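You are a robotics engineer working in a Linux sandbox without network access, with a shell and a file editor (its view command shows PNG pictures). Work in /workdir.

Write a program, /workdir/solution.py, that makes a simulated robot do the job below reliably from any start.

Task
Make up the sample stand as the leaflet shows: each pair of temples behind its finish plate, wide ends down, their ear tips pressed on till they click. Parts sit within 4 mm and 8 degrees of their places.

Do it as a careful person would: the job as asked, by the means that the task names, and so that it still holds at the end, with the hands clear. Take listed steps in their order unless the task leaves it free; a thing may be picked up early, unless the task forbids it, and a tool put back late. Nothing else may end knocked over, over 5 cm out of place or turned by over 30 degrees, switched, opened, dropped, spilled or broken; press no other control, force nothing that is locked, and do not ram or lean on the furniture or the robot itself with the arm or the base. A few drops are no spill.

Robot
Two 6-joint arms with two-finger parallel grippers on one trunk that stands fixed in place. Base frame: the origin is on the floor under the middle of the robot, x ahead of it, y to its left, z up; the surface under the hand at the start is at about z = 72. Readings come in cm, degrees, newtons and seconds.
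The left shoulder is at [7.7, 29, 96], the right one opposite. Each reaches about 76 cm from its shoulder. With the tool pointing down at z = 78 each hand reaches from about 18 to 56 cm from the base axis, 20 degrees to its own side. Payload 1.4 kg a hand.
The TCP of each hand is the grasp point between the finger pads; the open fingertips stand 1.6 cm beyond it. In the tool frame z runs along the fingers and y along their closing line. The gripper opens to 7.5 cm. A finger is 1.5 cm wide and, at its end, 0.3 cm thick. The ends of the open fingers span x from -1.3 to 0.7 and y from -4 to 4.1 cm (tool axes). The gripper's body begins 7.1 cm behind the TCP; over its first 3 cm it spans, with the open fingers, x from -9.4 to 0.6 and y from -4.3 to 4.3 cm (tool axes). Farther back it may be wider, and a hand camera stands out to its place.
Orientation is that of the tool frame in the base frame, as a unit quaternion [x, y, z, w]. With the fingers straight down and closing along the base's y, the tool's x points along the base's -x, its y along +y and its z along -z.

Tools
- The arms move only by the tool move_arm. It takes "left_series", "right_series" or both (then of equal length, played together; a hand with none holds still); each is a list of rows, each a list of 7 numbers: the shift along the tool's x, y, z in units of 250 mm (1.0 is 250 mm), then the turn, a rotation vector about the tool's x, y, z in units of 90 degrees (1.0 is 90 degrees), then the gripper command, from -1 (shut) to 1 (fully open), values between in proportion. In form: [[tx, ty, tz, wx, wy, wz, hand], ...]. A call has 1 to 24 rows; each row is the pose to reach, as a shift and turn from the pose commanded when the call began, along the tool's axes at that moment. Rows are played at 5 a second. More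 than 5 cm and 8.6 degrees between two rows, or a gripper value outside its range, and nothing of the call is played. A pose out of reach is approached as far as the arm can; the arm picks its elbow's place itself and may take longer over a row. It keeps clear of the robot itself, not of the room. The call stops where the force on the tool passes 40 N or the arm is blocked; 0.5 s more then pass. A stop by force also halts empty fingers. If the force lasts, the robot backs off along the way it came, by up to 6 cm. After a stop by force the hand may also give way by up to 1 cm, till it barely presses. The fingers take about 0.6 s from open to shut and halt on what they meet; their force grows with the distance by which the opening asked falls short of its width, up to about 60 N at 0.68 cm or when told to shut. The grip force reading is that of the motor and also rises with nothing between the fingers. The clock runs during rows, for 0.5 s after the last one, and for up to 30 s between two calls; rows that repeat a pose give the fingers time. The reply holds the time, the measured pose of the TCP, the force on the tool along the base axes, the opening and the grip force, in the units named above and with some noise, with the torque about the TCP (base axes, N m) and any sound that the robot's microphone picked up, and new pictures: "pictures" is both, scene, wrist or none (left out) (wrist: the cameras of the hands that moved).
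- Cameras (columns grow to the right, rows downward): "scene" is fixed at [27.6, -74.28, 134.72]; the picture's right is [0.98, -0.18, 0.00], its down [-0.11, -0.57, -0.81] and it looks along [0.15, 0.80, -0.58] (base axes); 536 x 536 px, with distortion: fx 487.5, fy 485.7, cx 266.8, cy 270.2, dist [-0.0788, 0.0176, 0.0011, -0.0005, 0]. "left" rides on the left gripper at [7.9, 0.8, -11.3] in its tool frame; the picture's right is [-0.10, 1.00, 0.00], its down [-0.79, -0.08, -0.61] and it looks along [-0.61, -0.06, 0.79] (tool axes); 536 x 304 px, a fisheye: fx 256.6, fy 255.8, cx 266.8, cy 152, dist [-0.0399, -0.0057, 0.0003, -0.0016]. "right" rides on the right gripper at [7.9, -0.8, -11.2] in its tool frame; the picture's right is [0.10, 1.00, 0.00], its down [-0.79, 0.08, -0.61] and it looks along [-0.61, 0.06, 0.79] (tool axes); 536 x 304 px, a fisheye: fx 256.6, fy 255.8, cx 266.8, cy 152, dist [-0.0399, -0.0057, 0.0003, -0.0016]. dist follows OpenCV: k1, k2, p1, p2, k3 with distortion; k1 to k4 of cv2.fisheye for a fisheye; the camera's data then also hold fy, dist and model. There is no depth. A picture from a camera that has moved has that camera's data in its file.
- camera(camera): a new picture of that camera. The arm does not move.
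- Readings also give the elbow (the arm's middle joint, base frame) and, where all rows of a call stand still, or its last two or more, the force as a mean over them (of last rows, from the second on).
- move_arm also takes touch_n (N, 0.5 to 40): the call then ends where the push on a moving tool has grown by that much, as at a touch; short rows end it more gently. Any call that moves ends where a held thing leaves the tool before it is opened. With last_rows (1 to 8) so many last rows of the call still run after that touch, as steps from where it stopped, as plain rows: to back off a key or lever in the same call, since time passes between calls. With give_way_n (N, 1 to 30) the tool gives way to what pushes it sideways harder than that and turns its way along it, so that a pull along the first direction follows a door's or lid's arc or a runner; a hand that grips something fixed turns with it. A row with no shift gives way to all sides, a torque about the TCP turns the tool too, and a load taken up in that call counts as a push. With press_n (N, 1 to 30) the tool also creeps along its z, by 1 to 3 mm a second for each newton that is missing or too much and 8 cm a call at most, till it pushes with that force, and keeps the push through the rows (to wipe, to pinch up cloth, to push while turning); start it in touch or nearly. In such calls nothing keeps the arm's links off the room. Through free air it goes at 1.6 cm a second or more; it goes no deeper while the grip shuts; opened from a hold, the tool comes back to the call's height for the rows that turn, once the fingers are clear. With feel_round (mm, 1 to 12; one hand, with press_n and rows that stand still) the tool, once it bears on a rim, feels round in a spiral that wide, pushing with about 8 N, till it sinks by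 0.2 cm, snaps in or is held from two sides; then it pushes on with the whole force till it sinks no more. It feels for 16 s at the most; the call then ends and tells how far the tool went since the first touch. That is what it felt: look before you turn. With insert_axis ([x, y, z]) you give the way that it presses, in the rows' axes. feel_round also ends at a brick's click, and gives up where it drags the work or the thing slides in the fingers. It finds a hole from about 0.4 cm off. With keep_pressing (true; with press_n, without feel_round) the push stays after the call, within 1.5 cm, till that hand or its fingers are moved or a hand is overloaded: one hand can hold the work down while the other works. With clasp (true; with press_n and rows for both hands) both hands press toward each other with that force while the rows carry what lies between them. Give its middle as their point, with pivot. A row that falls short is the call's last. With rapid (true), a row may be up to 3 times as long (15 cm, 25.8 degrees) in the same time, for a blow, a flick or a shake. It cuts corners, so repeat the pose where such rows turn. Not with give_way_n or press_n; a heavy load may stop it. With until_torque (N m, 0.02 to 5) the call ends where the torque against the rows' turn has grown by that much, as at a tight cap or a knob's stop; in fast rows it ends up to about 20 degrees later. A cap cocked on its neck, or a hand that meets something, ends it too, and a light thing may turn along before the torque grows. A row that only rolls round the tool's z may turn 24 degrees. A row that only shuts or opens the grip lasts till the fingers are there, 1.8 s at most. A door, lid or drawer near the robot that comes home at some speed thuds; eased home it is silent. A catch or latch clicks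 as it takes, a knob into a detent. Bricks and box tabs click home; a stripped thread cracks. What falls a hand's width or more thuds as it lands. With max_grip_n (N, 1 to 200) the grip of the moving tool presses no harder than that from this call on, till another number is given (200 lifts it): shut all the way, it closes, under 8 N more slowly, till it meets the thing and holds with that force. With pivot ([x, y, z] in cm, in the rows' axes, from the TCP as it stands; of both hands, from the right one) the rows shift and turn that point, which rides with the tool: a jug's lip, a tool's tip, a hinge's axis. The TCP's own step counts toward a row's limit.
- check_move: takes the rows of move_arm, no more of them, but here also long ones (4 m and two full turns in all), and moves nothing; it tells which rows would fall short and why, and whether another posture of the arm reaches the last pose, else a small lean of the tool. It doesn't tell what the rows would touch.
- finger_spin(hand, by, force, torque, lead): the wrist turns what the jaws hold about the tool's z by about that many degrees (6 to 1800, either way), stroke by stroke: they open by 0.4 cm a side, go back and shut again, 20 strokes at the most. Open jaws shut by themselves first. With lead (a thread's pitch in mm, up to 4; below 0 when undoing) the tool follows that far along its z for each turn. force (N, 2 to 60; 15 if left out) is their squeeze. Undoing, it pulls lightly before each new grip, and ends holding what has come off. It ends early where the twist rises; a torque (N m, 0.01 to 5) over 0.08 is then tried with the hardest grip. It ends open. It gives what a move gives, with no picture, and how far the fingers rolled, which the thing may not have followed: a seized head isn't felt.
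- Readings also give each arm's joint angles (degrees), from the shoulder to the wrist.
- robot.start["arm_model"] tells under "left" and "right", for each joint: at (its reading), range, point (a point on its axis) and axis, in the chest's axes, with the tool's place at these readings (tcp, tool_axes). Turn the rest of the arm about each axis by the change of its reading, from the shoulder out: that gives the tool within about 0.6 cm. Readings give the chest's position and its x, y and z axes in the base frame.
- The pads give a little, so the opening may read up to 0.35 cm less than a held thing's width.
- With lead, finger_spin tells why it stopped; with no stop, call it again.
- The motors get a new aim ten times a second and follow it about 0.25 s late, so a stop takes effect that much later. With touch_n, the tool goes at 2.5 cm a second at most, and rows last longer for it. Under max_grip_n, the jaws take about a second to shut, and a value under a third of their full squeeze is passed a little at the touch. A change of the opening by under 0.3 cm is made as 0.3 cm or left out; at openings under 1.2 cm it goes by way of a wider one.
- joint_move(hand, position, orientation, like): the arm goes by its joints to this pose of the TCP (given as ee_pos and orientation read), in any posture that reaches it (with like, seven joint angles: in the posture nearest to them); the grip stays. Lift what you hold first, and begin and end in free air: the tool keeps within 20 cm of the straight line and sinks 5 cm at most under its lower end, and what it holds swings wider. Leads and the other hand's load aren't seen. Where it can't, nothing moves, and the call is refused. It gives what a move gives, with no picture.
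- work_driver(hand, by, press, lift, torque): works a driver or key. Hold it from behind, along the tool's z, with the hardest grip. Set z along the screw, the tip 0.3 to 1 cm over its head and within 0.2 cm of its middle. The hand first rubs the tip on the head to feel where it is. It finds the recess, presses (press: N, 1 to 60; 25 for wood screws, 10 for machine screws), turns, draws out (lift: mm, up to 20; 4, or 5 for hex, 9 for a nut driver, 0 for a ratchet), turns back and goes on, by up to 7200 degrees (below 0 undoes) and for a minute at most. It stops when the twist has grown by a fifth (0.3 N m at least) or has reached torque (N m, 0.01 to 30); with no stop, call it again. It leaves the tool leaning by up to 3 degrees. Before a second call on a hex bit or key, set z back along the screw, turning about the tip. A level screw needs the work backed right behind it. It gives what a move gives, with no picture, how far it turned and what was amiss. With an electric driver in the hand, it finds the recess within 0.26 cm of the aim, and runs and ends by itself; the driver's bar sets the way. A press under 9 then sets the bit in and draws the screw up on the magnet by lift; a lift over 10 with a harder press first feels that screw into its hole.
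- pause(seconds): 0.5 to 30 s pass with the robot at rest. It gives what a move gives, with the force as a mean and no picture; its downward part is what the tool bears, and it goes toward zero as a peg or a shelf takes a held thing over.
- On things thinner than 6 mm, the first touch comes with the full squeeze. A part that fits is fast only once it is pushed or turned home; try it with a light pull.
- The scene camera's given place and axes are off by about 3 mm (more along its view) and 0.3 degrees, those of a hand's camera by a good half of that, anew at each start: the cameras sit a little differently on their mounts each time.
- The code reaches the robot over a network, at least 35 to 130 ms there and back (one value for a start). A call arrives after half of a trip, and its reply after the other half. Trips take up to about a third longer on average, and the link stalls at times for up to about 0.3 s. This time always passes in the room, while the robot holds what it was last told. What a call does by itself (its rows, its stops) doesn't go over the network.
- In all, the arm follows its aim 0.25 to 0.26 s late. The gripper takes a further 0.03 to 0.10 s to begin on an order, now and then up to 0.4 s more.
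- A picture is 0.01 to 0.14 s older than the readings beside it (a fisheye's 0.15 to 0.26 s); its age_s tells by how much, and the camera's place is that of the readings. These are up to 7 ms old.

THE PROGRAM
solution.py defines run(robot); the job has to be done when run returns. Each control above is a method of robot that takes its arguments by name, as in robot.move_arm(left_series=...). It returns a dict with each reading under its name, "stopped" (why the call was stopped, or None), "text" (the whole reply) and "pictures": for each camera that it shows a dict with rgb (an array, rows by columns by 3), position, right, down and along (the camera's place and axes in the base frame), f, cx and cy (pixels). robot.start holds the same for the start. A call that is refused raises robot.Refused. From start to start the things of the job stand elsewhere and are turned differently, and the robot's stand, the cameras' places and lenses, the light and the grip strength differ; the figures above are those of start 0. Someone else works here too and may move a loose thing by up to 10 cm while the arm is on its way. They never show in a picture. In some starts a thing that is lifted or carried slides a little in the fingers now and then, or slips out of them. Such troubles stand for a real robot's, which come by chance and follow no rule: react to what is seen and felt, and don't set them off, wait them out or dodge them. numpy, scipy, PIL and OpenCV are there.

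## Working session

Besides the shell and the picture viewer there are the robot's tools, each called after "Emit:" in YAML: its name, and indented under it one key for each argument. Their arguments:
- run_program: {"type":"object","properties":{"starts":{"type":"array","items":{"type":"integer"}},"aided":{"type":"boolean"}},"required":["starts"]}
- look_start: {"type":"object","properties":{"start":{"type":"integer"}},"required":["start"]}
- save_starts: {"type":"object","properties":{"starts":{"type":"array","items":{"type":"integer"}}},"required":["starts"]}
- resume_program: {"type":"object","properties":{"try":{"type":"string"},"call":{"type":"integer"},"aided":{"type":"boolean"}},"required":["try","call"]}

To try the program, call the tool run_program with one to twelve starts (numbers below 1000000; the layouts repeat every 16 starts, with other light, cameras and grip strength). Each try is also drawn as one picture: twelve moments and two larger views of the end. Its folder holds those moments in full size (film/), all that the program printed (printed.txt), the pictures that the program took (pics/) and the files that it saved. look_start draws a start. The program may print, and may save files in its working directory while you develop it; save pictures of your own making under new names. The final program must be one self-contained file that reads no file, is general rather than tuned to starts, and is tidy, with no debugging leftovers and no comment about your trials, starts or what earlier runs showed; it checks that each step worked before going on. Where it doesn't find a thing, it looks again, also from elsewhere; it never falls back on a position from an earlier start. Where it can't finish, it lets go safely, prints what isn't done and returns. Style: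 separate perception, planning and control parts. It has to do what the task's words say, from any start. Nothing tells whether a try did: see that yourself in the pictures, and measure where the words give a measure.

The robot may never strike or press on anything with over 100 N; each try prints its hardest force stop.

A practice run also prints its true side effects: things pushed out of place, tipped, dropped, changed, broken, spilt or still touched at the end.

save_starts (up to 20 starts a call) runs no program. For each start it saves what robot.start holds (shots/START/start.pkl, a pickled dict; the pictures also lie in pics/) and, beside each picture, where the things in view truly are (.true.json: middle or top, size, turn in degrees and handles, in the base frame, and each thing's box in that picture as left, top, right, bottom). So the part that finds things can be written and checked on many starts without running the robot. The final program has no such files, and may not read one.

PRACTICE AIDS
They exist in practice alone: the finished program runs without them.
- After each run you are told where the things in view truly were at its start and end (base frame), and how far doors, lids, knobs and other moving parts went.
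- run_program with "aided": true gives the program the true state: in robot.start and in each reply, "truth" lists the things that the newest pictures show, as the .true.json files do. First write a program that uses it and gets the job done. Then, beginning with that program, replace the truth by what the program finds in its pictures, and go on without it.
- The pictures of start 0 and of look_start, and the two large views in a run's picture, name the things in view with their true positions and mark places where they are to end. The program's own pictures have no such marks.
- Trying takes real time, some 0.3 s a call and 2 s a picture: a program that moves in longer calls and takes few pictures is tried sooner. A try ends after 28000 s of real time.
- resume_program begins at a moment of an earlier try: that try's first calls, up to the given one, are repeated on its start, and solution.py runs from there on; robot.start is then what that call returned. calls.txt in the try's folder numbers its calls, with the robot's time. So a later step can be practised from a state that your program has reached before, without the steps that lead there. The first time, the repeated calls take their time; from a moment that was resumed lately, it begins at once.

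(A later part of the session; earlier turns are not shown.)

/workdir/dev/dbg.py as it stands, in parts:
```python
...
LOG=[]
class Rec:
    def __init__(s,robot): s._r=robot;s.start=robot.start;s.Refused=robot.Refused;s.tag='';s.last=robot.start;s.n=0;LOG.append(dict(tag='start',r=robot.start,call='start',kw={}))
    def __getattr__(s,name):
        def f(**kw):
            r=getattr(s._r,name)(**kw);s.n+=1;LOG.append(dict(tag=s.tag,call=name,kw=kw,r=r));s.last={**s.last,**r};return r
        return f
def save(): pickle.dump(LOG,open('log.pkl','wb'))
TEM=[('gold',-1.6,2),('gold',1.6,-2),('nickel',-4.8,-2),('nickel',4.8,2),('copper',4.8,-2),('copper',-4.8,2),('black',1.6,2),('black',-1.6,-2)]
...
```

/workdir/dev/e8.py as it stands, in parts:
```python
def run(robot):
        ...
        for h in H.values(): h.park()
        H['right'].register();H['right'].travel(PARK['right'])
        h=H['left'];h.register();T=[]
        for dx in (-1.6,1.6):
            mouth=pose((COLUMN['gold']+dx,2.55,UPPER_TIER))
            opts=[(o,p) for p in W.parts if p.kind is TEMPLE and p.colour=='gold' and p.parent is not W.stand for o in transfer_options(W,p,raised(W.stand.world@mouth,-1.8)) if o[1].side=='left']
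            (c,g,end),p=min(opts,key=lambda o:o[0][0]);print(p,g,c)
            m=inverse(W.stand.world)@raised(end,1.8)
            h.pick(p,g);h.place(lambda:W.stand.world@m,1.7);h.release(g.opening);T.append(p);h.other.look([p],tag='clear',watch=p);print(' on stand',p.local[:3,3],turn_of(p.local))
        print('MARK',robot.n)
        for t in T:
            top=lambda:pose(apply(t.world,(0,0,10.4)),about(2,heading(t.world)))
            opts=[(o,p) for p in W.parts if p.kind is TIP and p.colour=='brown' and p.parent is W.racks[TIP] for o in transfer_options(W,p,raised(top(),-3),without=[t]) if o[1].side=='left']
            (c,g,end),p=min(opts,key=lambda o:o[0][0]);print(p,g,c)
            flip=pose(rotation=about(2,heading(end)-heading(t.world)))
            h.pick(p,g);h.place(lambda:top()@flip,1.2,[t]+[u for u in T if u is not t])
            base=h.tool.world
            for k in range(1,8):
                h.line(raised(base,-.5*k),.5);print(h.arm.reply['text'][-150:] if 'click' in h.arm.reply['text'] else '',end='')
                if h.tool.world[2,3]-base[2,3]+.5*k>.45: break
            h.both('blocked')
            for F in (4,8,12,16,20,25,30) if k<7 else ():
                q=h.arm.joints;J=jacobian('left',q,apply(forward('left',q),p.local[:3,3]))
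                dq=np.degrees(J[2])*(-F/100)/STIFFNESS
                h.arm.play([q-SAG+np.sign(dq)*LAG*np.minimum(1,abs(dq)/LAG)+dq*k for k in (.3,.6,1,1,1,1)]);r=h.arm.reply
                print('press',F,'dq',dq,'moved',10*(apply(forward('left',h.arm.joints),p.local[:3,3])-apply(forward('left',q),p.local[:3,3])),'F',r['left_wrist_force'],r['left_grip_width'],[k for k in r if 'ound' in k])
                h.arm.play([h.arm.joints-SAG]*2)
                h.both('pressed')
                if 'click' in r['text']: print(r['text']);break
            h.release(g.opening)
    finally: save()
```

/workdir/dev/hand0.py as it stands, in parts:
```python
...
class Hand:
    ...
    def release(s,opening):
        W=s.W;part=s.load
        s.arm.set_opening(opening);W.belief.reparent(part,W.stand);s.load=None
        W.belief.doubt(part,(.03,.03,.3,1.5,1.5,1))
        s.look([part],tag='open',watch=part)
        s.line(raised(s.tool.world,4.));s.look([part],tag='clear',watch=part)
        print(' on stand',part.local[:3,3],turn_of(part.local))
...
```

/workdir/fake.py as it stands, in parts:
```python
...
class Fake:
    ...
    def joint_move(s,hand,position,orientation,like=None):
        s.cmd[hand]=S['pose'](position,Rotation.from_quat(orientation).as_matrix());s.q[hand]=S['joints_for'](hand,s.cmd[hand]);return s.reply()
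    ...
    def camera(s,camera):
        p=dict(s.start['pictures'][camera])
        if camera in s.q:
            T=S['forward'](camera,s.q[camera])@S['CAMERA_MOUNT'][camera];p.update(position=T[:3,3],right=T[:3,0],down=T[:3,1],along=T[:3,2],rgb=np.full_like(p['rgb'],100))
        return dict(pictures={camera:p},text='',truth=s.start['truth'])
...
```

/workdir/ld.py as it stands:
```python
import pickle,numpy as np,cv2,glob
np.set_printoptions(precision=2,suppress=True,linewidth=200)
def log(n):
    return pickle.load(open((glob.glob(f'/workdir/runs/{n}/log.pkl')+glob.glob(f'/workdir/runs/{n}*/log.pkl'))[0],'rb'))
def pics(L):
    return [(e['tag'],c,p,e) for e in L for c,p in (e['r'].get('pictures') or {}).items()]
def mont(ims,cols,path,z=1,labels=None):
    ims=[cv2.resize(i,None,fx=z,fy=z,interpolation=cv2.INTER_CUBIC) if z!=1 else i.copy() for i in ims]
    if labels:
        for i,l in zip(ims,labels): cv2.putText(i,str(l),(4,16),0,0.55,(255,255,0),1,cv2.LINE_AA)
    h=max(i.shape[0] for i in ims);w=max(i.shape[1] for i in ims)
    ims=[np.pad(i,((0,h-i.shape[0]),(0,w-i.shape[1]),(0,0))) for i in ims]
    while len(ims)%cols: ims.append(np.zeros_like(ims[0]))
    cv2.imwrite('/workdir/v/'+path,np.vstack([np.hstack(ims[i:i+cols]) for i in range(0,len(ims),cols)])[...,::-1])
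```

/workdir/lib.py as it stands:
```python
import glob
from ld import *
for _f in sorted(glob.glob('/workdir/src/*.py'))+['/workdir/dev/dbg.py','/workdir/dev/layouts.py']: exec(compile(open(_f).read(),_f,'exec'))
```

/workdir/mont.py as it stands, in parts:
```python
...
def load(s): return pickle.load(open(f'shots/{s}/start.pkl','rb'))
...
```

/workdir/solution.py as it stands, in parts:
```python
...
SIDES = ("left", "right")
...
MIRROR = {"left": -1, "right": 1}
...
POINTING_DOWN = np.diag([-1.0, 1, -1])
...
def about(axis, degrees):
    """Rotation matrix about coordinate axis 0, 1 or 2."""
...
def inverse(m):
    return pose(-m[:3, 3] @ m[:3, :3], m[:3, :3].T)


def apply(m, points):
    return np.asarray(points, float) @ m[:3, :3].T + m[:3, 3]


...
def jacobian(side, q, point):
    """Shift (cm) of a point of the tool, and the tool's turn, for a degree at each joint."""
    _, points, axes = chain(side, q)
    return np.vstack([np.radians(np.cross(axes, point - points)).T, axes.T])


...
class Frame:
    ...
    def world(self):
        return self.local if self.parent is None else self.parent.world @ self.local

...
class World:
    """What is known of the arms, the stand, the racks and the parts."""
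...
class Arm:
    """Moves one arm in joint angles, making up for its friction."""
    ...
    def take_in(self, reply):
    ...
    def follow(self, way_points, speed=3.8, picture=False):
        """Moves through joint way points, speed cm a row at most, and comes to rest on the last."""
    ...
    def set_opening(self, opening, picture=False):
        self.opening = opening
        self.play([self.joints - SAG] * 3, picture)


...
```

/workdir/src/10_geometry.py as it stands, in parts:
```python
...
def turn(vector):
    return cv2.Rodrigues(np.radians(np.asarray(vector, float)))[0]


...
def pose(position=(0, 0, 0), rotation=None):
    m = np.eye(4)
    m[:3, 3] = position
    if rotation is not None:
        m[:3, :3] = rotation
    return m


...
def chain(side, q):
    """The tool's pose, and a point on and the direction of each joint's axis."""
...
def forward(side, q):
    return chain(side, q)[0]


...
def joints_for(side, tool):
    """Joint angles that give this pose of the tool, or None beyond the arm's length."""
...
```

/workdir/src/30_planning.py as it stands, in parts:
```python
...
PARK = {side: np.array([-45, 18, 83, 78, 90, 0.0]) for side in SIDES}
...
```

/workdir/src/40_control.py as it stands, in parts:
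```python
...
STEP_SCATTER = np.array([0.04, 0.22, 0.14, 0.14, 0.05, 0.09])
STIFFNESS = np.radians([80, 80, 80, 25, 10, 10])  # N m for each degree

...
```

Emit:
run_program:
  starts: [3]
  aided: true

```text
start 3: the program crashed; ended at 213 s after 186 calls; force stops 0; side effects: ts tip is still touched; picture: runs/016_start3/film.png
truly, at the start (base frame, cm): sample stand middle [52.1, 5.8, 73.9], turned -90.0 degrees; gold finish plate middle [56.8, -17.2, 74.8], turned -114.0 degrees; gold temple middle [51.2, 33.4, 78.4], turned -85.0 degrees; gold temple middle [47.5, 29.9, 78.4], turned -85.0 degrees; nickel finish plate middle [53.1, -15.5, 74.8], turned -114.0 degrees; nickel temple middle [47.4, 36.3, 78.4], turned -85.0 degrees; nickel temple middle [51.8, 27.0, 78.4], turned -85.0 degrees; copper finish plate middle [54.5, -22.1, 74.8], turned -114.0 degrees; copper temple middle [47.8, 26.7, 78.4], turned -85.0 degrees; copper temple middle [51.0, 36.6, 78.4], turned -85.0 degrees; black finish plate middle [50.9, -20.4, 74.8], turned -114.0 degrees; black temple middle [51.5, 30.2, 78.4], turned -85.0 degrees; black temple middle [47.6, 33.1, 78.4], turned -85.0 degrees; brown ear tip middle [39.0, -17.2, 76.0], turned -98.0 degrees; brown ear tip middle [42.5, -21.0, 76.0], turned -98.0 degrees; blue ear tip middle [43.4, -14.6, 76.0], turned -98.0 degrees
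truly, at the end (base frame, cm): sample stand middle [52.2, 5.8, 74.2], turned -90.0 degrees; gold finish plate middle [56.8, -17.2, 74.8], turned -114.0 degrees; gold temple middle [55.2, 15.0, 79.3], turned -90.0 degrees; gold temple middle [55.3, 18.1, 79.3], turned -90.0 degrees; nickel finish plate middle [53.1, -15.5, 74.8], turned -114.0 degrees; nickel temple middle [47.4, 36.3, 78.4], turned -85.0 degrees; nickel temple middle [51.8, 27.0, 78.4], turned -85.0 degrees; copper finish plate middle [54.5, -22.1, 74.8], turned -114.0 degrees; copper temple middle [47.8, 26.7, 78.4], turned -85.0 degrees; copper temple middle [51.0, 36.6, 78.4], turned -85.0 degrees; black finish plate middle [50.9, -20.4, 74.8], turned -114.0 degrees; black temple middle [51.5, 30.2, 78.4], turned -85.0 degrees; black temple middle [47.6, 33.1, 78.4], turned -85.0 degrees; brown ear tip middle [56.1, 18.1, 84.4], turned -91.0 degrees; brown ear tip middle [42.5, -21.0, 76.0], turned -98.0 degrees; blue ear tip middle [43.4, -14.6, 76.0], turned -98.0 degrees
 [-1.8, -0.9, 13.8] 0.88 []
 look r pressed n 393 sup 0.64 moved [ 0.07 -0.02 -0.08] ['0.62', '0.52', '0.78'] true-est [ 0.07 -0.02  0.32] tilt 2 (1.6) yaw -90.0 (-89) z 74.0
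 look l pressed n 316 sup 0.65 moved [ 0.13  1.29 -0.06] ['0.50', '0.71', '0.73'] true-est [-0.01  0.02  0.01] tilt 1 (1.0) yaw -90.0 (-89) z 81.7
  rel mm [  0.98   0.41 -23.91] in hand [2.63 0.07 4.43]
press 16 dq [-0.    5.58  4.03  4.4  -1.15 -0.09] moved [ 1.35 -0.12 -6.17] F [-2.5, -0.2, 17.5] 0.88 []
 look r pressed n 390 sup 0.62 moved [-0.05  0.1   0.25] ['0.46', '0.54', '0.70'] true-est [-0.01  0.02  0.33] tilt 4 (3.6) yaw -90.0 (-89) z 74.0
 look l pressed n 292 sup 0.65 moved [ 0.07 -1.06 -0.33] ['0.60', '0.71', '0.69'] true-est [-0.14  0.03 -0.02] tilt 2 (2.2) yaw -90.0 (-89) z 81.5
  rel mm [  1.32   0.81 -25.38] in hand [2.67 0.08 4.4 ]
press 20 dq [-0.    7.03  5.09  5.75 -1.45 -0.13] moved [ 6.22 -0.78 -8.91] F [-2.0, 0.8, 20.1] 0.88 []
 look r pressed n 399 sup 0.55 moved [-0.46 -0.22 -0.28] ['0.07', '0.67', '0.28'] true-est [0.13 0.03 0.13] tilt 6 (4.1) yaw -90.0 (-89) z 74.0
 look l pressed n 246 sup 0.59 moved [-0.76 -0.32  0.5 ] ['0.48', '0.42', '0.65'] true-est [-0.3   0.08 -0.06] tilt 8 (4.1) yaw -90.0 (-89) z 81.5
  rel mm [  8.85   0.7  -25.84] in hand [2.66 0.07 4.42]
press 25 dq [-0.    8.95  6.49  7.66 -2.02 -0.11] moved [ -6.98   0.02 -15.61] F [-3.6, 1.0, 29.3] 0.88 []
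 look r pressed n 394 sup 0.53 moved [-0.01 -0.21 -0.15] ['0.05', '0.69', '0.22'] true-est [0.06 0.05 0.14] tilt 6 (4.7) yaw -90.0 (-89) z 74.1
 look l pressed n 219 sup 0.60 moved [-0.87 -0.22  1.07] ['0.40', '0.46', '0.67'] true-est [-0.31  0.11 -0.13] tilt 9 (4.8) yaw -91.0 (-90) z 81.6
  rel mm [  8.93   0.49 -24.97] in hand [2.65 0.07 4.44]
Traceback (most recent call last):
  File "solution.py", line 1243, in run
    h.arm.play([q-SAG+np.sign(dq)*LAG*np.minimum(1,abs(dq)/LAG)+dq*k for k in (.3,.6,1,1,1,1)]);r=h.arm.reply
    ~~~~~~~~~~^^^^^^^^^^^^^^^^^^^^^^^^^^^^^^^^^^^^^^^^^^^^^^^^^^^^^^^^^^^^^^^^^^^^^^^^^^^^^^^^^
  File "solution.py", line 1030, in play
    raise Trouble(f"the {self.side} arm was stopped: {self.reply['stopped']}")
<run_path>.Trouble: the left arm was stopped: stopped in row 9 (left hand): the arm was blocked; the commanded pose is now the measured one
```

```bash
cd /workdir && (grep -E "on stand|rel mm" runs/016_start3/printed.txt | head -14; sed -n '/MARK/,$p' runs/016_start3/printed.txt | sed -n '14,62p') | cut -c1-200
```

```text
  rel mm [-5.89 -4.07 14.95] in hand [3.41 0.   8.73]
  rel mm [0.11 0.44 6.71] in hand [3.43 0.01 8.71]
  rel mm [-0.6  -0.19  2.83] in hand [3.49 0.02 8.7 ]
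  rel mm [ 0.3  -0.57 -5.05] in hand [3.49 0.02 8.68]
  rel mm [  0.26   0.12 -17.44] in hand [3.47 0.02 8.7 ]
 on stand [-12.4    2.59   1.74] [0.52 0.08 0.14]
 on stand [-12.4    2.59   1.72] [0.2  0.1  0.14]
  rel mm [-5.44 -4.09 17.15] in hand [3.47 0.01 8.69]
  rel mm [1.31 0.17 4.68] in hand [3.45 0.   8.74]
  rel mm [-0.33  1.45  3.26] in hand [3.51 0.   8.75]
  rel mm [ 0.76  0.13 -4.84] in hand [3.51 0.01 8.75]
  rel mm [  0.53  -0.28 -18.05] in hand [3.51 0.02 8.75]
 on stand [-9.17  2.57  1.81] [ 1.    0.03 -0.09]
 on stand [-9.17  2.59  1.71] [ 0.14  0.09 -0.09]
 line miss mm [-0.58  0.46 -3.05] rot [ 0.65  0.34 -0.13] F [2.3, -3.0, -0.4]
 look l lifted n 834 sup 0.53 moved [-0.77  0.66  0.31] ['0.69'] true-est [-0.15  0.03  0.02] tilt 1 (1.2) yaw -98.0 (-98) z 76.9
 in hand [2.54 0.11 4.51] [-1.49 -1.02  0.72]  width 0.88
 look l over n 347 sup 0.62 moved [-1.93 -1.21  0.13] ['0.45', '0.83', '0.81'] true-est [-0.15  0.    0.05] tilt 1 (0.8) yaw -90.0 (-89) z 86.0
 look r over n 409 sup 0.63 moved [-1.37  1.5  -0.21] ['0.91', '0.62', '0.81'] true-est [-0.    0.01  0.31] tilt 0 (0.3) yaw -90.0 (-89) z 74.0
 look l over n 329 sup 0.64 moved [0.62 0.03 0.88] ['0.48', '0.84', '0.83'] true-est [-0.11  0.05 -0.07] tilt 1 (0.8) yaw -90.0 (-89) z 86.1
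  rel mm [-5.22 -0.72 20.74] in hand [2.56 0.09 4.46]
 line miss mm [0.8  0.42 0.74] rot [0.04 0.09 0.15] F [3.6, -0.4, 0.9]
 settle 2 steps e 0.8 miss mm [ 0.   -0.21  1.1 ] rot [-0.11  0.35  0.  ]
 look r low n 409 sup 0.64 moved [ 0.05 -0.03 -0.01] ['0.88', '0.62', '0.80'] true-est [-0.06 -0.01  0.3 ] tilt 1 (0.5) yaw -90.0 (-89) z 74.0
 look l low n 306 sup 0.64 moved [ 0.11 -0.59  0.38] ['0.44', '0.76', '0.78'] true-est [-0.09 -0.02 -0.03] tilt 1 (0.4) yaw -90.0 (-89) z 84.6
  rel mm [ 1.2  -0.98  5.49] in hand [2.59 0.08 4.45]
 settle 8 steps e 2.5 miss mm [-0.3  -1.01  1.57] rot [-0.29  0.54  0.32]
 look r low2 n 410 sup 0.66 moved [ 0.16 -0.1   0.13] ['0.76', '0.63', '0.80'] true-est [-0.05  0.    0.32] tilt 1 (0.6) yaw -90.0 (-89) z 74.0
 look l low2 n 312 sup 0.65 moved [ 0.11  0.19 -0.25] ['0.43', '0.75', '0.78'] true-est [-0.02  0.06 -0.06] tilt 1 (0.5) yaw -90.0 (-89) z 84.5
  rel mm [-0.8  -0.74  4.84] in hand [2.59 0.07 4.43]
 settle 1 steps e 4.7 miss mm [-1.53  0.9  -3.97] rot [ 0.25  0.99 -0.03]
 settle 1 steps e 1.7 miss mm [-0.86  0.1   0.33] rot [-0.04  0.86  0.31]
 look r in n 407 sup 0.66 moved [0.02 0.15 0.  ] ['0.83', '0.70', '0.83'] true-est [ 0.01 -0.01  0.32] tilt 1 (1.2) yaw -90.0 (-89) z 74.0
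 look l in n 328 sup 0.65 moved [0.24 0.14 0.12] ['0.43', '0.69', '0.75'] true-est [-0.05 -0.01 -0.11] tilt 1 (1.0) yaw -90.0 (-89) z 83.5
  rel mm [ 0.2   0.06 -4.66] in hand [2.6  0.07 4.41]
 line miss mm [ 0.11 -0.   -0.88] rot [0.18 0.28 0.1 ] F [3.1, -1.2, 0.5]
 look r down n 401 sup 0.66 moved [-0.03  0.2  -0.1 ] ['0.75', '0.72', '0.81'] true-est [ 0.02 -0.    0.32] tilt 2 (1.4) yaw -90.0 (-89) z 74.0
 look l down n 343 sup 0.64 moved [ 0.27  0.26 -0.36] ['0.46', '0.67', '0.74'] true-est [-0.06  0.06 -0.07] tilt 1 (0.4) yaw -90.0 (-89) z 82.7
  rel mm [ -0.08   0.56 -13.06] in hand [2.62 0.07 4.39]
 line miss mm [-0.56  0.37  0.95] rot [ 0.08 -0.06  0.01] F [-5.8, 1.8, -1.9]
 line miss mm [ 1.33 -0.1  -0.33] rot [ 0.03 -0.01 -0.01] F [-1.5, 1.4, -0.6]
 line miss mm [1.41 0.07 4.46] rot [ 0.01 -0.03  0.01] F [-1.3, 0.4, -0.6]
 line miss mm [ 4.35 -0.64  8.78] rot [-0.19 -1.02  0.02] F [0.8, 0.0, 1.9]
 look r blocked n 401 sup 0.63 moved [-0.02  0.22 -0.04] ['0.83', '0.47', '0.76'] true-est [ 0.09 -0.08  0.31] tilt 2 (0.4) yaw -90.0 (-89) z 74.0
 look l blocked n 320 sup 0.65 moved [-0.03 -0.59  0.79] ['0.48', '0.69', '0.72'] true-est [-0.04 -0.01 -0.04] tilt 1 (0.6) yaw -90.0 (-89) z 81.7
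  rel mm [  2.92  -0.03 -23.42] in hand [2.61 0.07 4.4 ]
press 4 dq [-0.    1.39  1.01  1.09 -0.29 -0.02] moved [-0.8   0.27 -1.7 ] F [-0.8, -0.2, 6.8] 0.88 []
 look r pressed n 393 sup 0.65 moved [ 0.12 -0.05 -0.05] ['0.57', '0.61', '0.77'] true-est [ 0.01 -0.04  0.32] tilt 2 (1.1) yaw -90.0 (-89) z 74.0
 look l pressed n 319 sup 0.65 moved [ 0.14  0.76 -0.35] ['0.51', '0.70', '0.73'] true-est [-0.05 -0.   -0.  ] tilt 1 (0.9) yaw -90.0 (-89) z 81.7
  rel mm [  1.27   0.14 -23.78] in hand [2.63 0.07 4.44]
press 8 dq [-0.    2.79  2.01  2.19 -0.59 -0.04] moved [-1.11  0.1  -3.37] F [-0.2, -0.1, 11.0] 0.88 []
 look r pressed n 392 sup 0.65 moved [ 0.03  0.06 -0.2 ] ['0.57', '0.59', '0.76'] true-est [-0.02 -0.04  0.32] tilt 2 (1.4) yaw -90.0 (-89) z 74.0
 look l pressed n 319 sup 0.64 moved [-0.18 -0.96  0.02] ['0.53', '0.71', '0.73'] true-est [-0.07  0.    0.02] tilt 1 (1.0) yaw -90.0 (-89) z 81.7
  rel mm [  1.01   0.31 -23.97] in hand [2.63 0.07 4.44]
press 12 dq [-0.    4.18  3.02  3.29 -0.86 -0.06] moved [-2.23 -1.16 -4.52] F [-1.8, -0.9, 13.8] 0.88 []
 look r pressed n 393 sup 0.64 moved [ 0.07 -0.02 -0.08] ['0.62', '0.52', '0.78'] true-est [ 0.07 -0.02  0.32] tilt 2 (1.6) yaw -90.0 (-89) z 74.0
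 look l pressed n 316 sup 0.65 moved [ 0.13  1.29 -0.06] ['0.50', '0.71', '0.73'] true-est [-0.01  0.02  0.01] tilt 1 (1.0) yaw -90.0 (-89) z 81.7
  rel mm [  0.98   0.41 -23.91] in hand [2.63 0.07 4.43]
press 16 dq [-0.    5.58  4.03  4.4  -1.15 -0.09] moved [ 1.35 -0.12 -6.17] F [-2.5, -0.2, 17.5] 0.88 []
 look r pressed n 390 sup 0.62 moved [-0.05  0.1   0.25] ['0.46', '0.54', '0.70'] true-est [-0.01  0.02  0.33] tilt 4 (3.6) yaw -90.0 (-89) z 74.0
 look l pressed n 292 sup 0.65 moved [ 0.07 -1.06 -0.33] ['0.60', '0.71', '0.69'] true-est [-0.14  0.03 -0.02] tilt 2 (2.2) yaw -90.0 (-89) z 81.5
  rel mm [  1.32   0.81 -25.38] in hand [2.67 0.08 4.4 ]
press 20 dq [-0.    7.03  5.09  5.75 -1.45 -0.13] moved [ 6.22 -0.78 -8.91] F [-2.0, 0.8, 20.1] 0.88 []
```

```bash
cd /workdir && grep -E "^press|lick" runs/016_start3/printed.txt | cut -c1-200; python - <<'EOF'
from lib import *
def taus(r,side):
    q=np.delete(r[side+'_joint angles'],2);T,P,A=chain(side,q);J=np.vstack([np.cross(A,(T[:3,3]-P)/100).T,A.T])
    return q,J.T@np.r_[r[side+'_wrist_force'],r[side+'_moment']]
for n in ('016_start3','015_start3'):
  L=log(n);cmd=forward('left',PARK['left']);prev=None
  for i,e in enumerate(L):
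    if e['call']=='move_arm' and 'left_series' in e['kw']:
        r=np.array(e['kw']['left_series'][-1]);cmd=cmd@pose(r[:3]*25,turn(r[3:6]*90));a=joints_for('left',cmd);q,t=taus(e['r'],'left')
        if abs(a-q).max()>2.5: print(i,'err',a-q,'tau',-t,'kp',np.degrees(-t/(a-q))[1:5].round(),'moved',q-prev,'M',e['r']['left_moment'])
        prev=q
        if 'lick' in e['r']['text'] or 'ound' in e['r']['text']: print(i,e['r']['text'][-200:])
print(L[-1]['r']['text'][:900]);print(L[-1]['r'].keys())
EOF
```

```text
press 4 dq [-0.    1.39  1.01  1.09 -0.29 -0.02] moved [-0.8   0.27 -1.7 ] F [-0.8, -0.2, 6.8] 0.88 []
press 8 dq [-0.    2.79  2.01  2.19 -0.59 -0.04] moved [-1.11  0.1  -3.37] F [-0.2, -0.1, 11.0] 0.88 []
press 12 dq [-0.    4.18  3.02  3.29 -0.86 -0.06] moved [-2.23 -1.16 -4.52] F [-1.8, -0.9, 13.8] 0.88 []
press 16 dq [-0.    5.58  4.03  4.4  -1.15 -0.09] moved [ 1.35 -0.12 -6.17] F [-2.5, -0.2, 17.5] 0.88 []
press 20 dq [-0.    7.03  5.09  5.75 -1.45 -0.13] moved [ 6.22 -0.78 -8.91] F [-2.0, 0.8, 20.1] 0.88 []
press 25 dq [-0.    8.95  6.49  7.66 -2.02 -0.11] moved [ -6.98   0.02 -15.61] F [-3.6, 1.0, 29.3] 0.88 []
166 err [ 0.1   3.73  2.54  3.14 -0.93 -0.07] tau [-0.02  5.05  3.51  0.98 -0.15 -0.01] kp [78. 79. 18.  9.] moved [-0.1  0.2  0.3 -0.2 -0.3  0.1] M [0.08, 0.19, 0.05]
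170 err [-0.05  4.93  3.54  4.16 -1.27 -0.15] tau [-0.64  6.23  4.01  0.97  0.03 -0.01] kp [72. 65. 13. -1.] moved [ 0.   0.4  0.3 -0.1 -0.3  0.1] M [0.09, 0.21, 0.01]
174 err [ 0.11  6.39  3.6   7.37 -1.54  0.02] tau [-0.32  7.98  5.05  1.29 -0.16 -0.02] kp [72. 80. 10.  6.] moved [-0.2  0.4  1.2 -2.2 -0.3 -0.2] M [0.12, 0.2, 0.08]
178 err [ 0.04  7.01  4.79 10.03 -2.19  0.23] tau [ 0.17  9.42  6.13  1.82 -0.32  0.04] kp [77. 73. 10.  8.] moved [-0.1  1.1  1.1 -3.4  0.  -0.4] M [0.07, 0.17, 0.02]
182 err [-0.07  8.98  6.13  9.22 -2.4  -0.13] tau [ 0.07 13.76  8.76  2.61 -0.44  0.04] kp [88. 82. 16. 10.] moved [ 0.   1.1  1.1 -0.8 -0.3  0. ] M [0.06, 0.06, 0.02]
186 err [-0.08 12.43  6.36 13.88 -3.36  0.26] tau [-0.57  2.37  0.58 -0.12  0.02  0.02] kp [11.  5. -1. -0.] moved [ 0.  -0.5  2.2 -3.6  0.2 -0.5] M [0.05, -0.1, 0.01]
161 err [-0.08  4.56  2.9   3.27 -1.38  0.23] tau [-0.15  7.22  4.98  1.35 -0.13 -0.05] kp [91. 98. 24.  5.] moved [ 0.1  0.3  0.3 -0.3 -0.4  0.1] M [0.03, 0.27, 0.06]
164 err [ 0.03  5.79  3.22  5.09 -1.74  0.32] tau [-0.22  7.94  5.35  1.46 -0.09 -0.05] kp [79. 95. 16.  3.] moved [ 0.   0.3  0.8 -1.4 -0.3  0.1] M [-0.01, 0.26, 0.04]
167 err [ 0.32  5.5   3.61 10.61 -1.96  0.35] tau [ 0.23  6.99  5.15  1.78 -0.2  -0.02] kp [73. 82. 10.  6.] moved [-0.3  1.9  1.3 -6.1 -0.4  0.1] M [-0.01, 0.24, 0.02]
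170 err [ 0.36  6.89  4.47 14.12 -2.68  0.17] tau [-0.43  1.83  1.63  0.87  0.12 -0.05] kp [15. 21.  4. -3.] moved [-0.4  2.4  1.6 -7.4  0.   0. ] M [-0.06, -0.24, -0.04]
clock: 207.7
left_ee_pos: [52.91, 18.66, 77.89]
left_orientation: [0.013, 0.944, -0.007, 0.33]
left_wrist_force: [1.1, -1.1, 2.9]
left_mean force: [2.5, -0.41, 17.17]
left_moment: [-0.06, -0.24, -0.04]
left_grip_width: 0.87
left_grip_force: 56.0
left_joint angles: [15.5, 38.6, 0.0, 108.0, -4.3, 98.4, 11.1]
left_elbow: [23.8, 25.11, 116.59]
right_ee_pos: [28.16, -52.36, 98.12]
right_orientation: [0.379, 0.925, -0.004, 0.009]
right_wrist_force: [0.1, 0.8, 0.1]
right_mean force: [-0.14, -0.38, -0.89]
right_moment: [-0.02, -0.02, 0.0]
right_grip_width: 7.5
right_grip_force: 0.0
right_joint angles: [-45.1, 18.1, 0.0, 83.0, 77.8, 90.1, -0.5]
right_elbow: [13.18, -37.2, 121.09]
left joints allow a turn about the tool's z of: [130.0, -110.0]
chest position: [-0.02, -0.01, 96.0]
chest axes: [[1.0, 0.0, 0.0002], [0.0, 1.0, 0.0], [-0.0002, 0.0, 1.0]]
stops so far: 1, the hardest at 40 N
stopped in 
dict_keys(['stopped', 'text', 'clock', 'left_ee_pos', 'left_orientation', 'left_wrist_force', 'left_mean force', 'left_moment', 'left_grip_width', 'left_grip_force', 'left_joint angles', 'left_elbow', 'right_ee_pos', 'right_orientation', 'right_wrist_force', 'right_mean force', 'right_moment', 'right_grip_width', 'right_grip_force', 'right_joint angles', 'right_elbow', "left joints allow a turn about the tool's z of", 'chest position', 'chest axes', 'stops so far', 'stopped in row 7 (left hand)', 'truth', 'pictures'])
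```

```bash
cd /workdir && sed -n '158,164p' runs/016_start3/calls.txt | cut -c1-150; python - <<'EOF'
s=open('dev/dbg.py').read()
a=s.index('class Rec');b=s.index('def save')
s=s[:a]+'''REPLAY=globals().get('REPLAY')
class Rec:
    def __init__(s,robot):
        s.old=pickle.load(open(REPLAY[0],'rb'))[:REPLAY[1]+1] if REPLAY else []
        s._r=robot;s.start=s.old[0]['r'] if s.old else robot.start;s.Refused=robot.Refused;s.tag='';s.n=0;LOG.append(dict(tag='start',r=s.start,call='start',kw={}))
    def __getattr__(s,name):
        def f(**kw):
            s.n+=1
            if s.n<len(s.old):
                e=s.old[s.n];assert e['call']==name,(s.n,name,e['call']);r=e['r']
                if s.n==len(s.old)-1: print('LIVE')
            else: r=getattr(s._r,name)(**kw)
            LOG.append(dict(tag=s.tag,call=name,kw=kw,r=r));return r
        return f
'''+s[b:]
open('dev/dbg.py','w').write(s)
s=open('src/40_control.py').read()
s=s.replace('[80, 80, 80, 25, 10, 10]','[80, 80, 80, 10, 10, 10]')
open('src/40_control.py','w').write(s)
s=open('dev/e8.py').read()
s=s.replace("for F in (4,8,12,16,20,25,30)","for F in (8,12,16,20,24,28)").replace("J=jacobian('left',q,apply(forward('left',q),p.local[:3,3]))","J=jacobian('left',q+h.tool.offsets,apply(inverse(h.tool.parent.world),t.world[:3,3]))")
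s=s.replace("r['left_wrist_force'],r['left_grip_width'],[k for k in r if 'ound' in k])","r.get('left_mean force'),'joints',h.arm.joints-q,[k for k in r if not k.startswith(('left','right','chest'))][3:])")
s=s.replace("            h.release(g.opening)\n    finally","            h.release(g.opening);break\n    finally")
open('dev/e8.py','w').write(s)
EOF
(cat src/*.py; echo "REPLAY=('/workdir/runs/016_start3/log.pkl',161)"; cat dev/dbg.py dev/layouts.py dev/hand0.py dev/e8.py) > solution.py; python -c "
from ld import *
L=log('016_start3');print([(i,L[i]['call']) for i in range(158,164)])"
```

```text
158 186.0 s move_arm
159 187.8 s move_arm
160 187.9 s camera
161 188.1 s camera
162 190.0 s move_arm
163 191.1 s move_arm
164 191.2 s camera
[(158, 'move_arm'), (159, 'move_arm'), (160, 'camera'), (161, 'camera'), (162, 'move_arm'), (163, 'move_arm')]
```

Emit:
resume_program:
  try: "016_start3"
  call: 161
  aided: true

```text
start 3: the program crashed; ended at 218 s after 17 calls; force stops 0; side effects: ts tip is still touched; picture: runs/017_start3/film.png
truly, at the start (base frame, cm): sample stand middle [52.1, 5.8, 73.9], turned -90.0 degrees; gold finish plate middle [56.8, -17.2, 74.8], turned -114.0 degrees; gold temple middle [51.2, 33.4, 78.4], turned -85.0 degrees; gold temple middle [47.5, 29.9, 78.4], turned -85.0 degrees; nickel finish plate middle [53.1, -15.5, 74.8], turned -114.0 degrees; nickel temple middle [47.4, 36.3, 78.4], turned -85.0 degrees; nickel temple middle [51.8, 27.0, 78.4], turned -85.0 degrees; copper finish plate middle [54.5, -22.1, 74.8], turned -114.0 degrees; copper temple middle [47.8, 26.7, 78.4], turned -85.0 degrees; copper temple middle [51.0, 36.6, 78.4], turned -85.0 degrees; black finish plate middle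 [50.9, -20.4, 74.8], turned -114.0 degrees; black temple middle [51.5, 30.2, 78.4], turned -85.0 degrees; black temple middle [47.6, 33.1, 78.4], turned -85.0 degrees; brown ear tip middle [39.0, -17.2, 76.0], turned -98.0 degrees; brown ear tip middle [42.5, -21.0, 76.0], turned -98.0 degrees; blue ear tip middle [43.4, -14.6, 76.0], turned -98.0 degrees
truly, at the end (base frame, cm): sample stand middle [52.1, 5.8, 73.9], turned -90.0 degrees; gold finish plate middle [56.8, -17.2, 74.8], turned -114.0 degrees; gold temple middle [54.6, 15.0, 79.2], turned -90.0 degrees; gold temple middle [54.7, 18.2, 79.2], turned -90.0 degrees; nickel finish plate middle [53.1, -15.5, 74.8], turned -114.0 degrees; nickel temple middle [47.4, 36.3, 78.4], turned -85.0 degrees; nickel temple middle [51.8, 27.0, 78.4], turned -85.0 degrees; copper finish plate middle [54.5, -22.1, 74.8], turned -114.0 degrees; copper temple middle [47.8, 26.7, 78.4], turned -85.0 degrees; copper temple middle [51.0, 36.6, 78.4], turned -85.0 degrees; black finish plate middle [50.9, -20.4, 74.8], turned -114.0 degrees; black temple middle [51.5, 30.2, 78.4], turned -85.0 degrees; black temple middle [47.6, 33.1, 78.4], turned -85.0 degrees; brown ear tip middle [54.8, 18.2, 84.4], turned -90.0 degrees; brown ear tip middle [42.5, -21.0, 76.0], turned -98.0 degrees; blue ear tip middle [43.4, -14.6, 76.0], turned -98.0 degrees
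k l pressed n 319 sup 0.65 moved [ 0.13  0.72 -0.51] ['0.51', '0.65', '0.70'] true-est [-0.05  0.   -0.02] tilt 1 (0.7) yaw -90.0 (-89) z 81.7
  rel mm [  2.11   0.46 -23.64] in hand [2.63 0.07 4.42]
press 12 dq [-0.    4.1   2.88  7.17 -0.81 -0.04] moved [-4.74  0.94 -6.3 ] F [0.36, 0.19, 13.89] joints [-0.04  0.38  0.41  0.26 -0.22 -0.03] ['heard', 'truth', 'pictures']
 look r pressed n 389 sup 0.63 moved [0.12 0.06 0.17] ['0.59', '0.48', '0.81'] true-est [ 0.02 -0.02  0.32] tilt 1 (1.0) yaw -90.0 (-89) z 74.0
 look l pressed n 320 sup 0.65 moved [-0.18 -1.6  -0.02] ['0.55', '0.72', '0.75'] true-est [-0.01 -0.05  0.01] tilt 1 (0.6) yaw -90.0 (-89) z 81.6
  rel mm [  1.13   0.8  -24.92] in hand [2.62 0.07 4.42]
press 16 dq [-0.    5.46  3.84  9.63 -1.03 -0.09] moved [-5.59 -0.58 -6.6 ] F [-1.39, 0.39, 17.57] joints [ 0.13  0.5   0.18  0.62 -0.23  0.04] ['truth', 'pictures']
 look r pressed n 390 sup 0.65 moved [ 0.06 -0.03  0.18] ['0.83', '0.69', '0.80'] true-est [ 0.03 -0.03  0.32] tilt 1 (0.7) yaw -90.0 (-89) z 74.0
 look l pressed n 321 sup 0.65 moved [0.42 1.7  0.05] ['0.49', '0.66', '0.70'] true-est [-0.08  0.02 -0.04] tilt 1 (0.1) yaw -90.0 (-89) z 81.6
  rel mm [  0.78   0.73 -24.43] in hand [2.62 0.07 4.37]
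press 20 dq [-0.    6.83  4.8  12.04 -1.3  -0.13] moved [-8.    1.27 -9.75] F [-1.97, 0.59, 21.11] joints [-0.04  0.62  0.51  0.68 -0.39 -0.09] ['truth', 'pictures']
 look r pressed n 386 sup 0.64 moved [0.12 0.09 0.21] ['0.64', '0.80'] true-est [ 0.03 -0.05  0.32] tilt 1 (0.5) yaw -90.0 (-89) z 74.0
 look l pressed n 323 sup 0.64 moved [-0.01 -0.6  -0.09] ['0.51', '0.65', '0.72'] true-est [-0.08 -0.01 -0.04] tilt 1 (0.1) yaw -90.0 (-89) z 81.6
  rel mm [  0.9    0.6  -24.46] in hand [2.62 0.07 4.37]
Traceback (most recent call last):
  File "solution.py", line 1252, in run
    h.arm.play([q-SAG+np.sign(dq)*LAG*np.minimum(1,abs(dq)/LAG)+dq*k for k in (.3,.6,1,1,1,1)]);r=h.arm.reply
    ~~~~~~~~~~^^^^^^^^^^^^^^^^^^^^^^^^^^^^^^^^^^^^^^^^^^^^^^^^^^^^^^^^^^^^^^^^^^^^^^^^^^^^^^^^^
  File "solution.py", line 1030, in play
    raise Trouble(f"the {self.side} arm was stopped: {self.reply['stopped']}")
<run_path>.Trouble: the left arm was stopped: stopped in row 9 (left hand): the arm was blocked; the commanded pose is now the measured one
```

```bash
cd /workdir && sed -n '/LIVE/,$p' runs/017*/printed.txt | cut -c1-250 | head -30
```

```text
LIVE
 look l blocked n 320 sup 0.65 moved [-0.03 -0.59  0.79] ['0.48', '0.69', '0.72'] true-est [-0.04 -0.01 -0.04] tilt 1 (0.6) yaw -90.0 (-89) z 81.7
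  rel mm [  2.92  -0.03 -23.42] in hand [2.61 0.07 4.4 ]
press 8 dq [-0.    2.73  1.92  4.78 -0.54 -0.03] moved [-2.46 -0.33 -3.24] F [-1.27, 0.48, 9.59] joints [ 0.03  0.27  0.05  0.29 -0.18  0.03] ['truth', 'pictures']
 look r pressed n 393 sup 0.63 moved [ 0.31 -0.28  0.33] ['0.60', '0.45', '0.79'] true-est [ 0.04 -0.04  0.31] tilt 2 (0.7) yaw -90.0 (-89) z 74.0
 look l pressed n 319 sup 0.65 moved [ 0.13  0.72 -0.51] ['0.51', '0.65', '0.70'] true-est [-0.05  0.   -0.02] tilt 1 (0.7) yaw -90.0 (-89) z 81.7
  rel mm [  2.11   0.46 -23.64] in hand [2.63 0.07 4.42]
press 12 dq [-0.    4.1   2.88  7.17 -0.81 -0.04] moved [-4.74  0.94 -6.3 ] F [0.36, 0.19, 13.89] joints [-0.04  0.38  0.41  0.26 -0.22 -0.03] ['heard', 'truth', 'pictures']
 look r pressed n 389 sup 0.63 moved [0.12 0.06 0.17] ['0.59', '0.48', '0.81'] true-est [ 0.02 -0.02  0.32] tilt 1 (1.0) yaw -90.0 (-89) z 74.0
 look l pressed n 320 sup 0.65 moved [-0.18 -1.6  -0.02] ['0.55', '0.72', '0.75'] true-est [-0.01 -0.05  0.01] tilt 1 (0.6) yaw -90.0 (-89) z 81.6
  rel mm [  1.13   0.8  -24.92] in hand [2.62 0.07 4.42]
press 16 dq [-0.    5.46  3.84  9.63 -1.03 -0.09] moved [-5.59 -0.58 -6.6 ] F [-1.39, 0.39, 17.57] joints [ 0.13  0.5   0.18  0.62 -0.23  0.04] ['truth', 'pictures']
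 look r pressed n 390 sup 0.65 moved [ 0.06 -0.03  0.18] ['0.83', '0.69', '0.80'] true-est [ 0.03 -0.03  0.32] tilt 1 (0.7) yaw -90.0 (-89) z 74.0
 look l pressed n 321 sup 0.65 moved [0.42 1.7  0.05] ['0.49', '0.66', '0.70'] true-est [-0.08  0.02 -0.04] tilt 1 (0.1) yaw -90.0 (-89) z 81.6
  rel mm [  0.78   0.73 -24.43] in hand [2.62 0.07 4.37]
press 20 dq [-0.    6.83  4.8  12.04 -1.3  -0.13] moved [-8.    1.27 -9.75] F [-1.97, 0.59, 21.11] joints [-0.04  0.62  0.51  0.68 -0.39 -0.09] ['truth', 'pictures']
 look r pressed n 386 sup 0.64 moved [0.12 0.09 0.21] ['0.64', '0.80'] true-est [ 0.03 -0.05  0.32] tilt 1 (0.5) yaw -90.0 (-89) z 74.0
 look l pressed n 323 sup 0.64 moved [-0.01 -0.6  -0.09] ['0.51', '0.65', '0.72'] true-est [-0.08 -0.01 -0.04] tilt 1 (0.1) yaw -90.0 (-89) z 81.6
  rel mm [  0.9    0.6  -24.46] in hand [2.62 0.07 4.37]
Traceback (most recent call last):
  File "solution.py", line 1252, in run
    h.arm.play([q-SAG+np.sign(dq)*LAG*np.minimum(1,abs(dq)/LAG)+dq*k for k in (.3,.6,1,1,1,1)]);r=h.arm.reply
    ~~~~~~~~~~^^^^^^^^^^^^^^^^^^^^^^^^^^^^^^^^^^^^^^^^^^^^^^^^^^^^^^^^^^^^^^^^^^^^^^^^^^^^^^^^^
  File "solution.py", line 1030, in play
    raise Trouble(f"the {self.side} arm was stopped: {self.reply['stopped']}")
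<run_path>.Trouble: the left arm was stopped: stopped in row 9 (left hand): the arm was blocked; the commanded pose is now the measured one
```

```bash
cd /workdir && python - <<'EOF'
from lib import *
L=log('017_start3')
for i,e in enumerate(L):
    if 'heard' in e['r']: print(i,repr(e['r']['heard']),e['r']['text'][-200:])
P=[(i,c,p) for i,e in enumerate(L) for c,p in (e['r'].get('pictures') or {}).items()]
ims=[p['rgb'][::-1,::-1] for i,c,p in P if c=='right']
mont([ims[-1][20:290,120:420],ims[-7][20:290,120:420]],2,'a.png',2.5)
EOF
```

```text
166 'snap' 1, 116.1]
left joints allow a turn about the tool's z of: [130.0, -110.0]
chest position: [-0.02, -0.02, 96.0]
chest axes: [[1.0, 0.0, 0.0003], [0.0, 1.0, 0.0001], [-0.0003, -0.0001, 1.0]]
heard: snap
```

View /workdir/v/a.png

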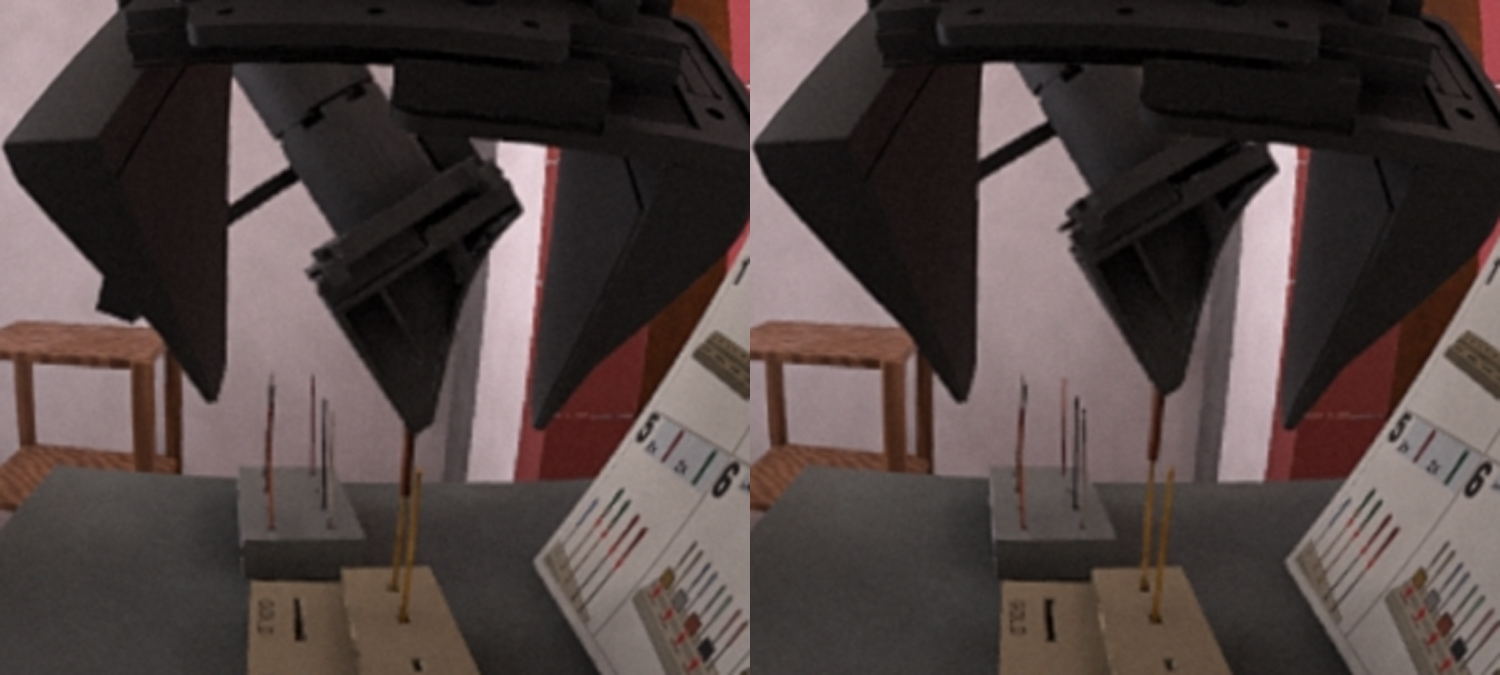

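```bash
cd /workdir && python - <<'EOF'
from lib import *
L=log('016_start3');print([(i,e['r']['heard']) for i,e in enumerate(L) if 'heard' in e['r']])
ims=[]
for s in (2,22,8,25,11,31):
    t,c,p,e=pics(log('009_start%d'%s))[0+3] if False else [x for x in pics(log('009_start%d'%s)) if x[0]=='scene'][0]
    ims.append(p['rgb']);print(s,np.round(p['position']),round(p['f']))
mont(ims,3,'a.png',0.9)
EOF
```

```text
[(175, 'snap')]
2 [ 11.   5. 214.] 551
22 [ 12.  17. 181.] 495
8 [ 13. -13. 184.] 431
25 [  7.   6. 184.] 410
11 [ 23. -72. 136.] 459
31 [ 22.  23. 185.] 588
```

View /workdir/v/a.png

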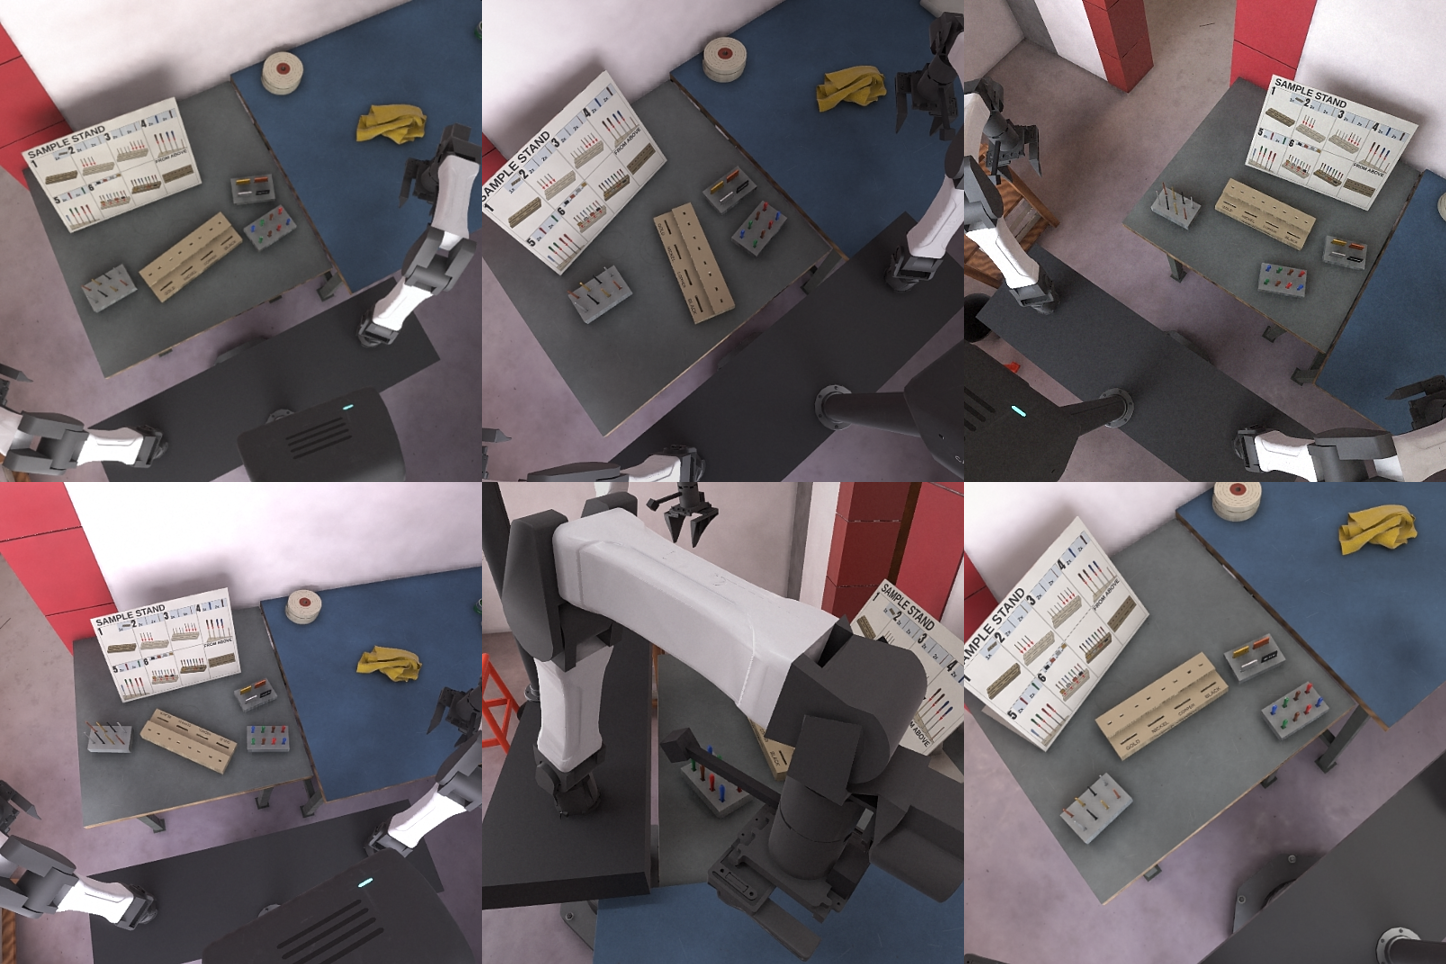

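```bash
cd /workdir && python - <<'EOF'
from lib import *
for p,pitch in (((40,14,103),8),((27,22,99),0),((50,20,103),20)):
    print(joints_for('left',pose(p,about(1,-pitch)@POINTING_DOWN)))
import glob,re
seen=set()
for f in glob.glob('runs/*/log.pkl'):
    try: L=pickle.load(open(f,'rb'))
    except Exception: continue
    for e in L:
        t=e.get('r',{}).get('text','') if isinstance(e,dict) else ''
        for l in t.split('\n'):
            if not l.startswith(('left','right','clock','chest','picture')): 
                k=re.sub(r'[-\d.]+','#',l)
                if k not in seen: seen.add(k);print(l[:300])
EOF
cat > dev/e9.py <<'EOF'
def run(robot):
    robot=Rec(robot);W=World();A={h:Arm(robot,W,h) for h in SIDES}
    try:
        for h in SIDES:
            for i,(p,pitch) in enumerate((((40,14,103),8),((27,22,99),0),((50,20,103),20))):
                T=pose(np.array(p)*(1,-MIRROR[h],1),about(1,-pitch)@POINTING_DOWN);q=joints_for(h,T)
                if i==0:
                    A[h].take_in(robot.joint_move(hand=h,position=T[:3,3].tolist(),orientation=Rotation.from_matrix(T[:3,:3]).as_quat().tolist()));A[h].aim=q;A[h].set_opening(7.5)
                else: A[h].follow([q])
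                robot.tag='ABC'[i];robot.camera(camera=h)
    finally: save()
EOF
cat src/*.py dev/dbg.py dev/e9.py > solution.py; python fake.py 3
```

```text
[23.94 28.64 56.02 88.01 93.24 23.73]
[ 17.48  -1.27 103.59  77.69  90.    17.48]
[13.26 37.42 42.64 80.43 94.5  12.48]
taken
heard: snap
stops so far: 1
stopped in row 9 (left hand): the arm was blocked; the commanded pose is now the measured one

stops so far: 1, the hardest at 40 N
stopped in row 7 (left hand): the force on the tool passed its limit at 40 N (the readings are from after the stop); the commanded pose is now the measured one
```

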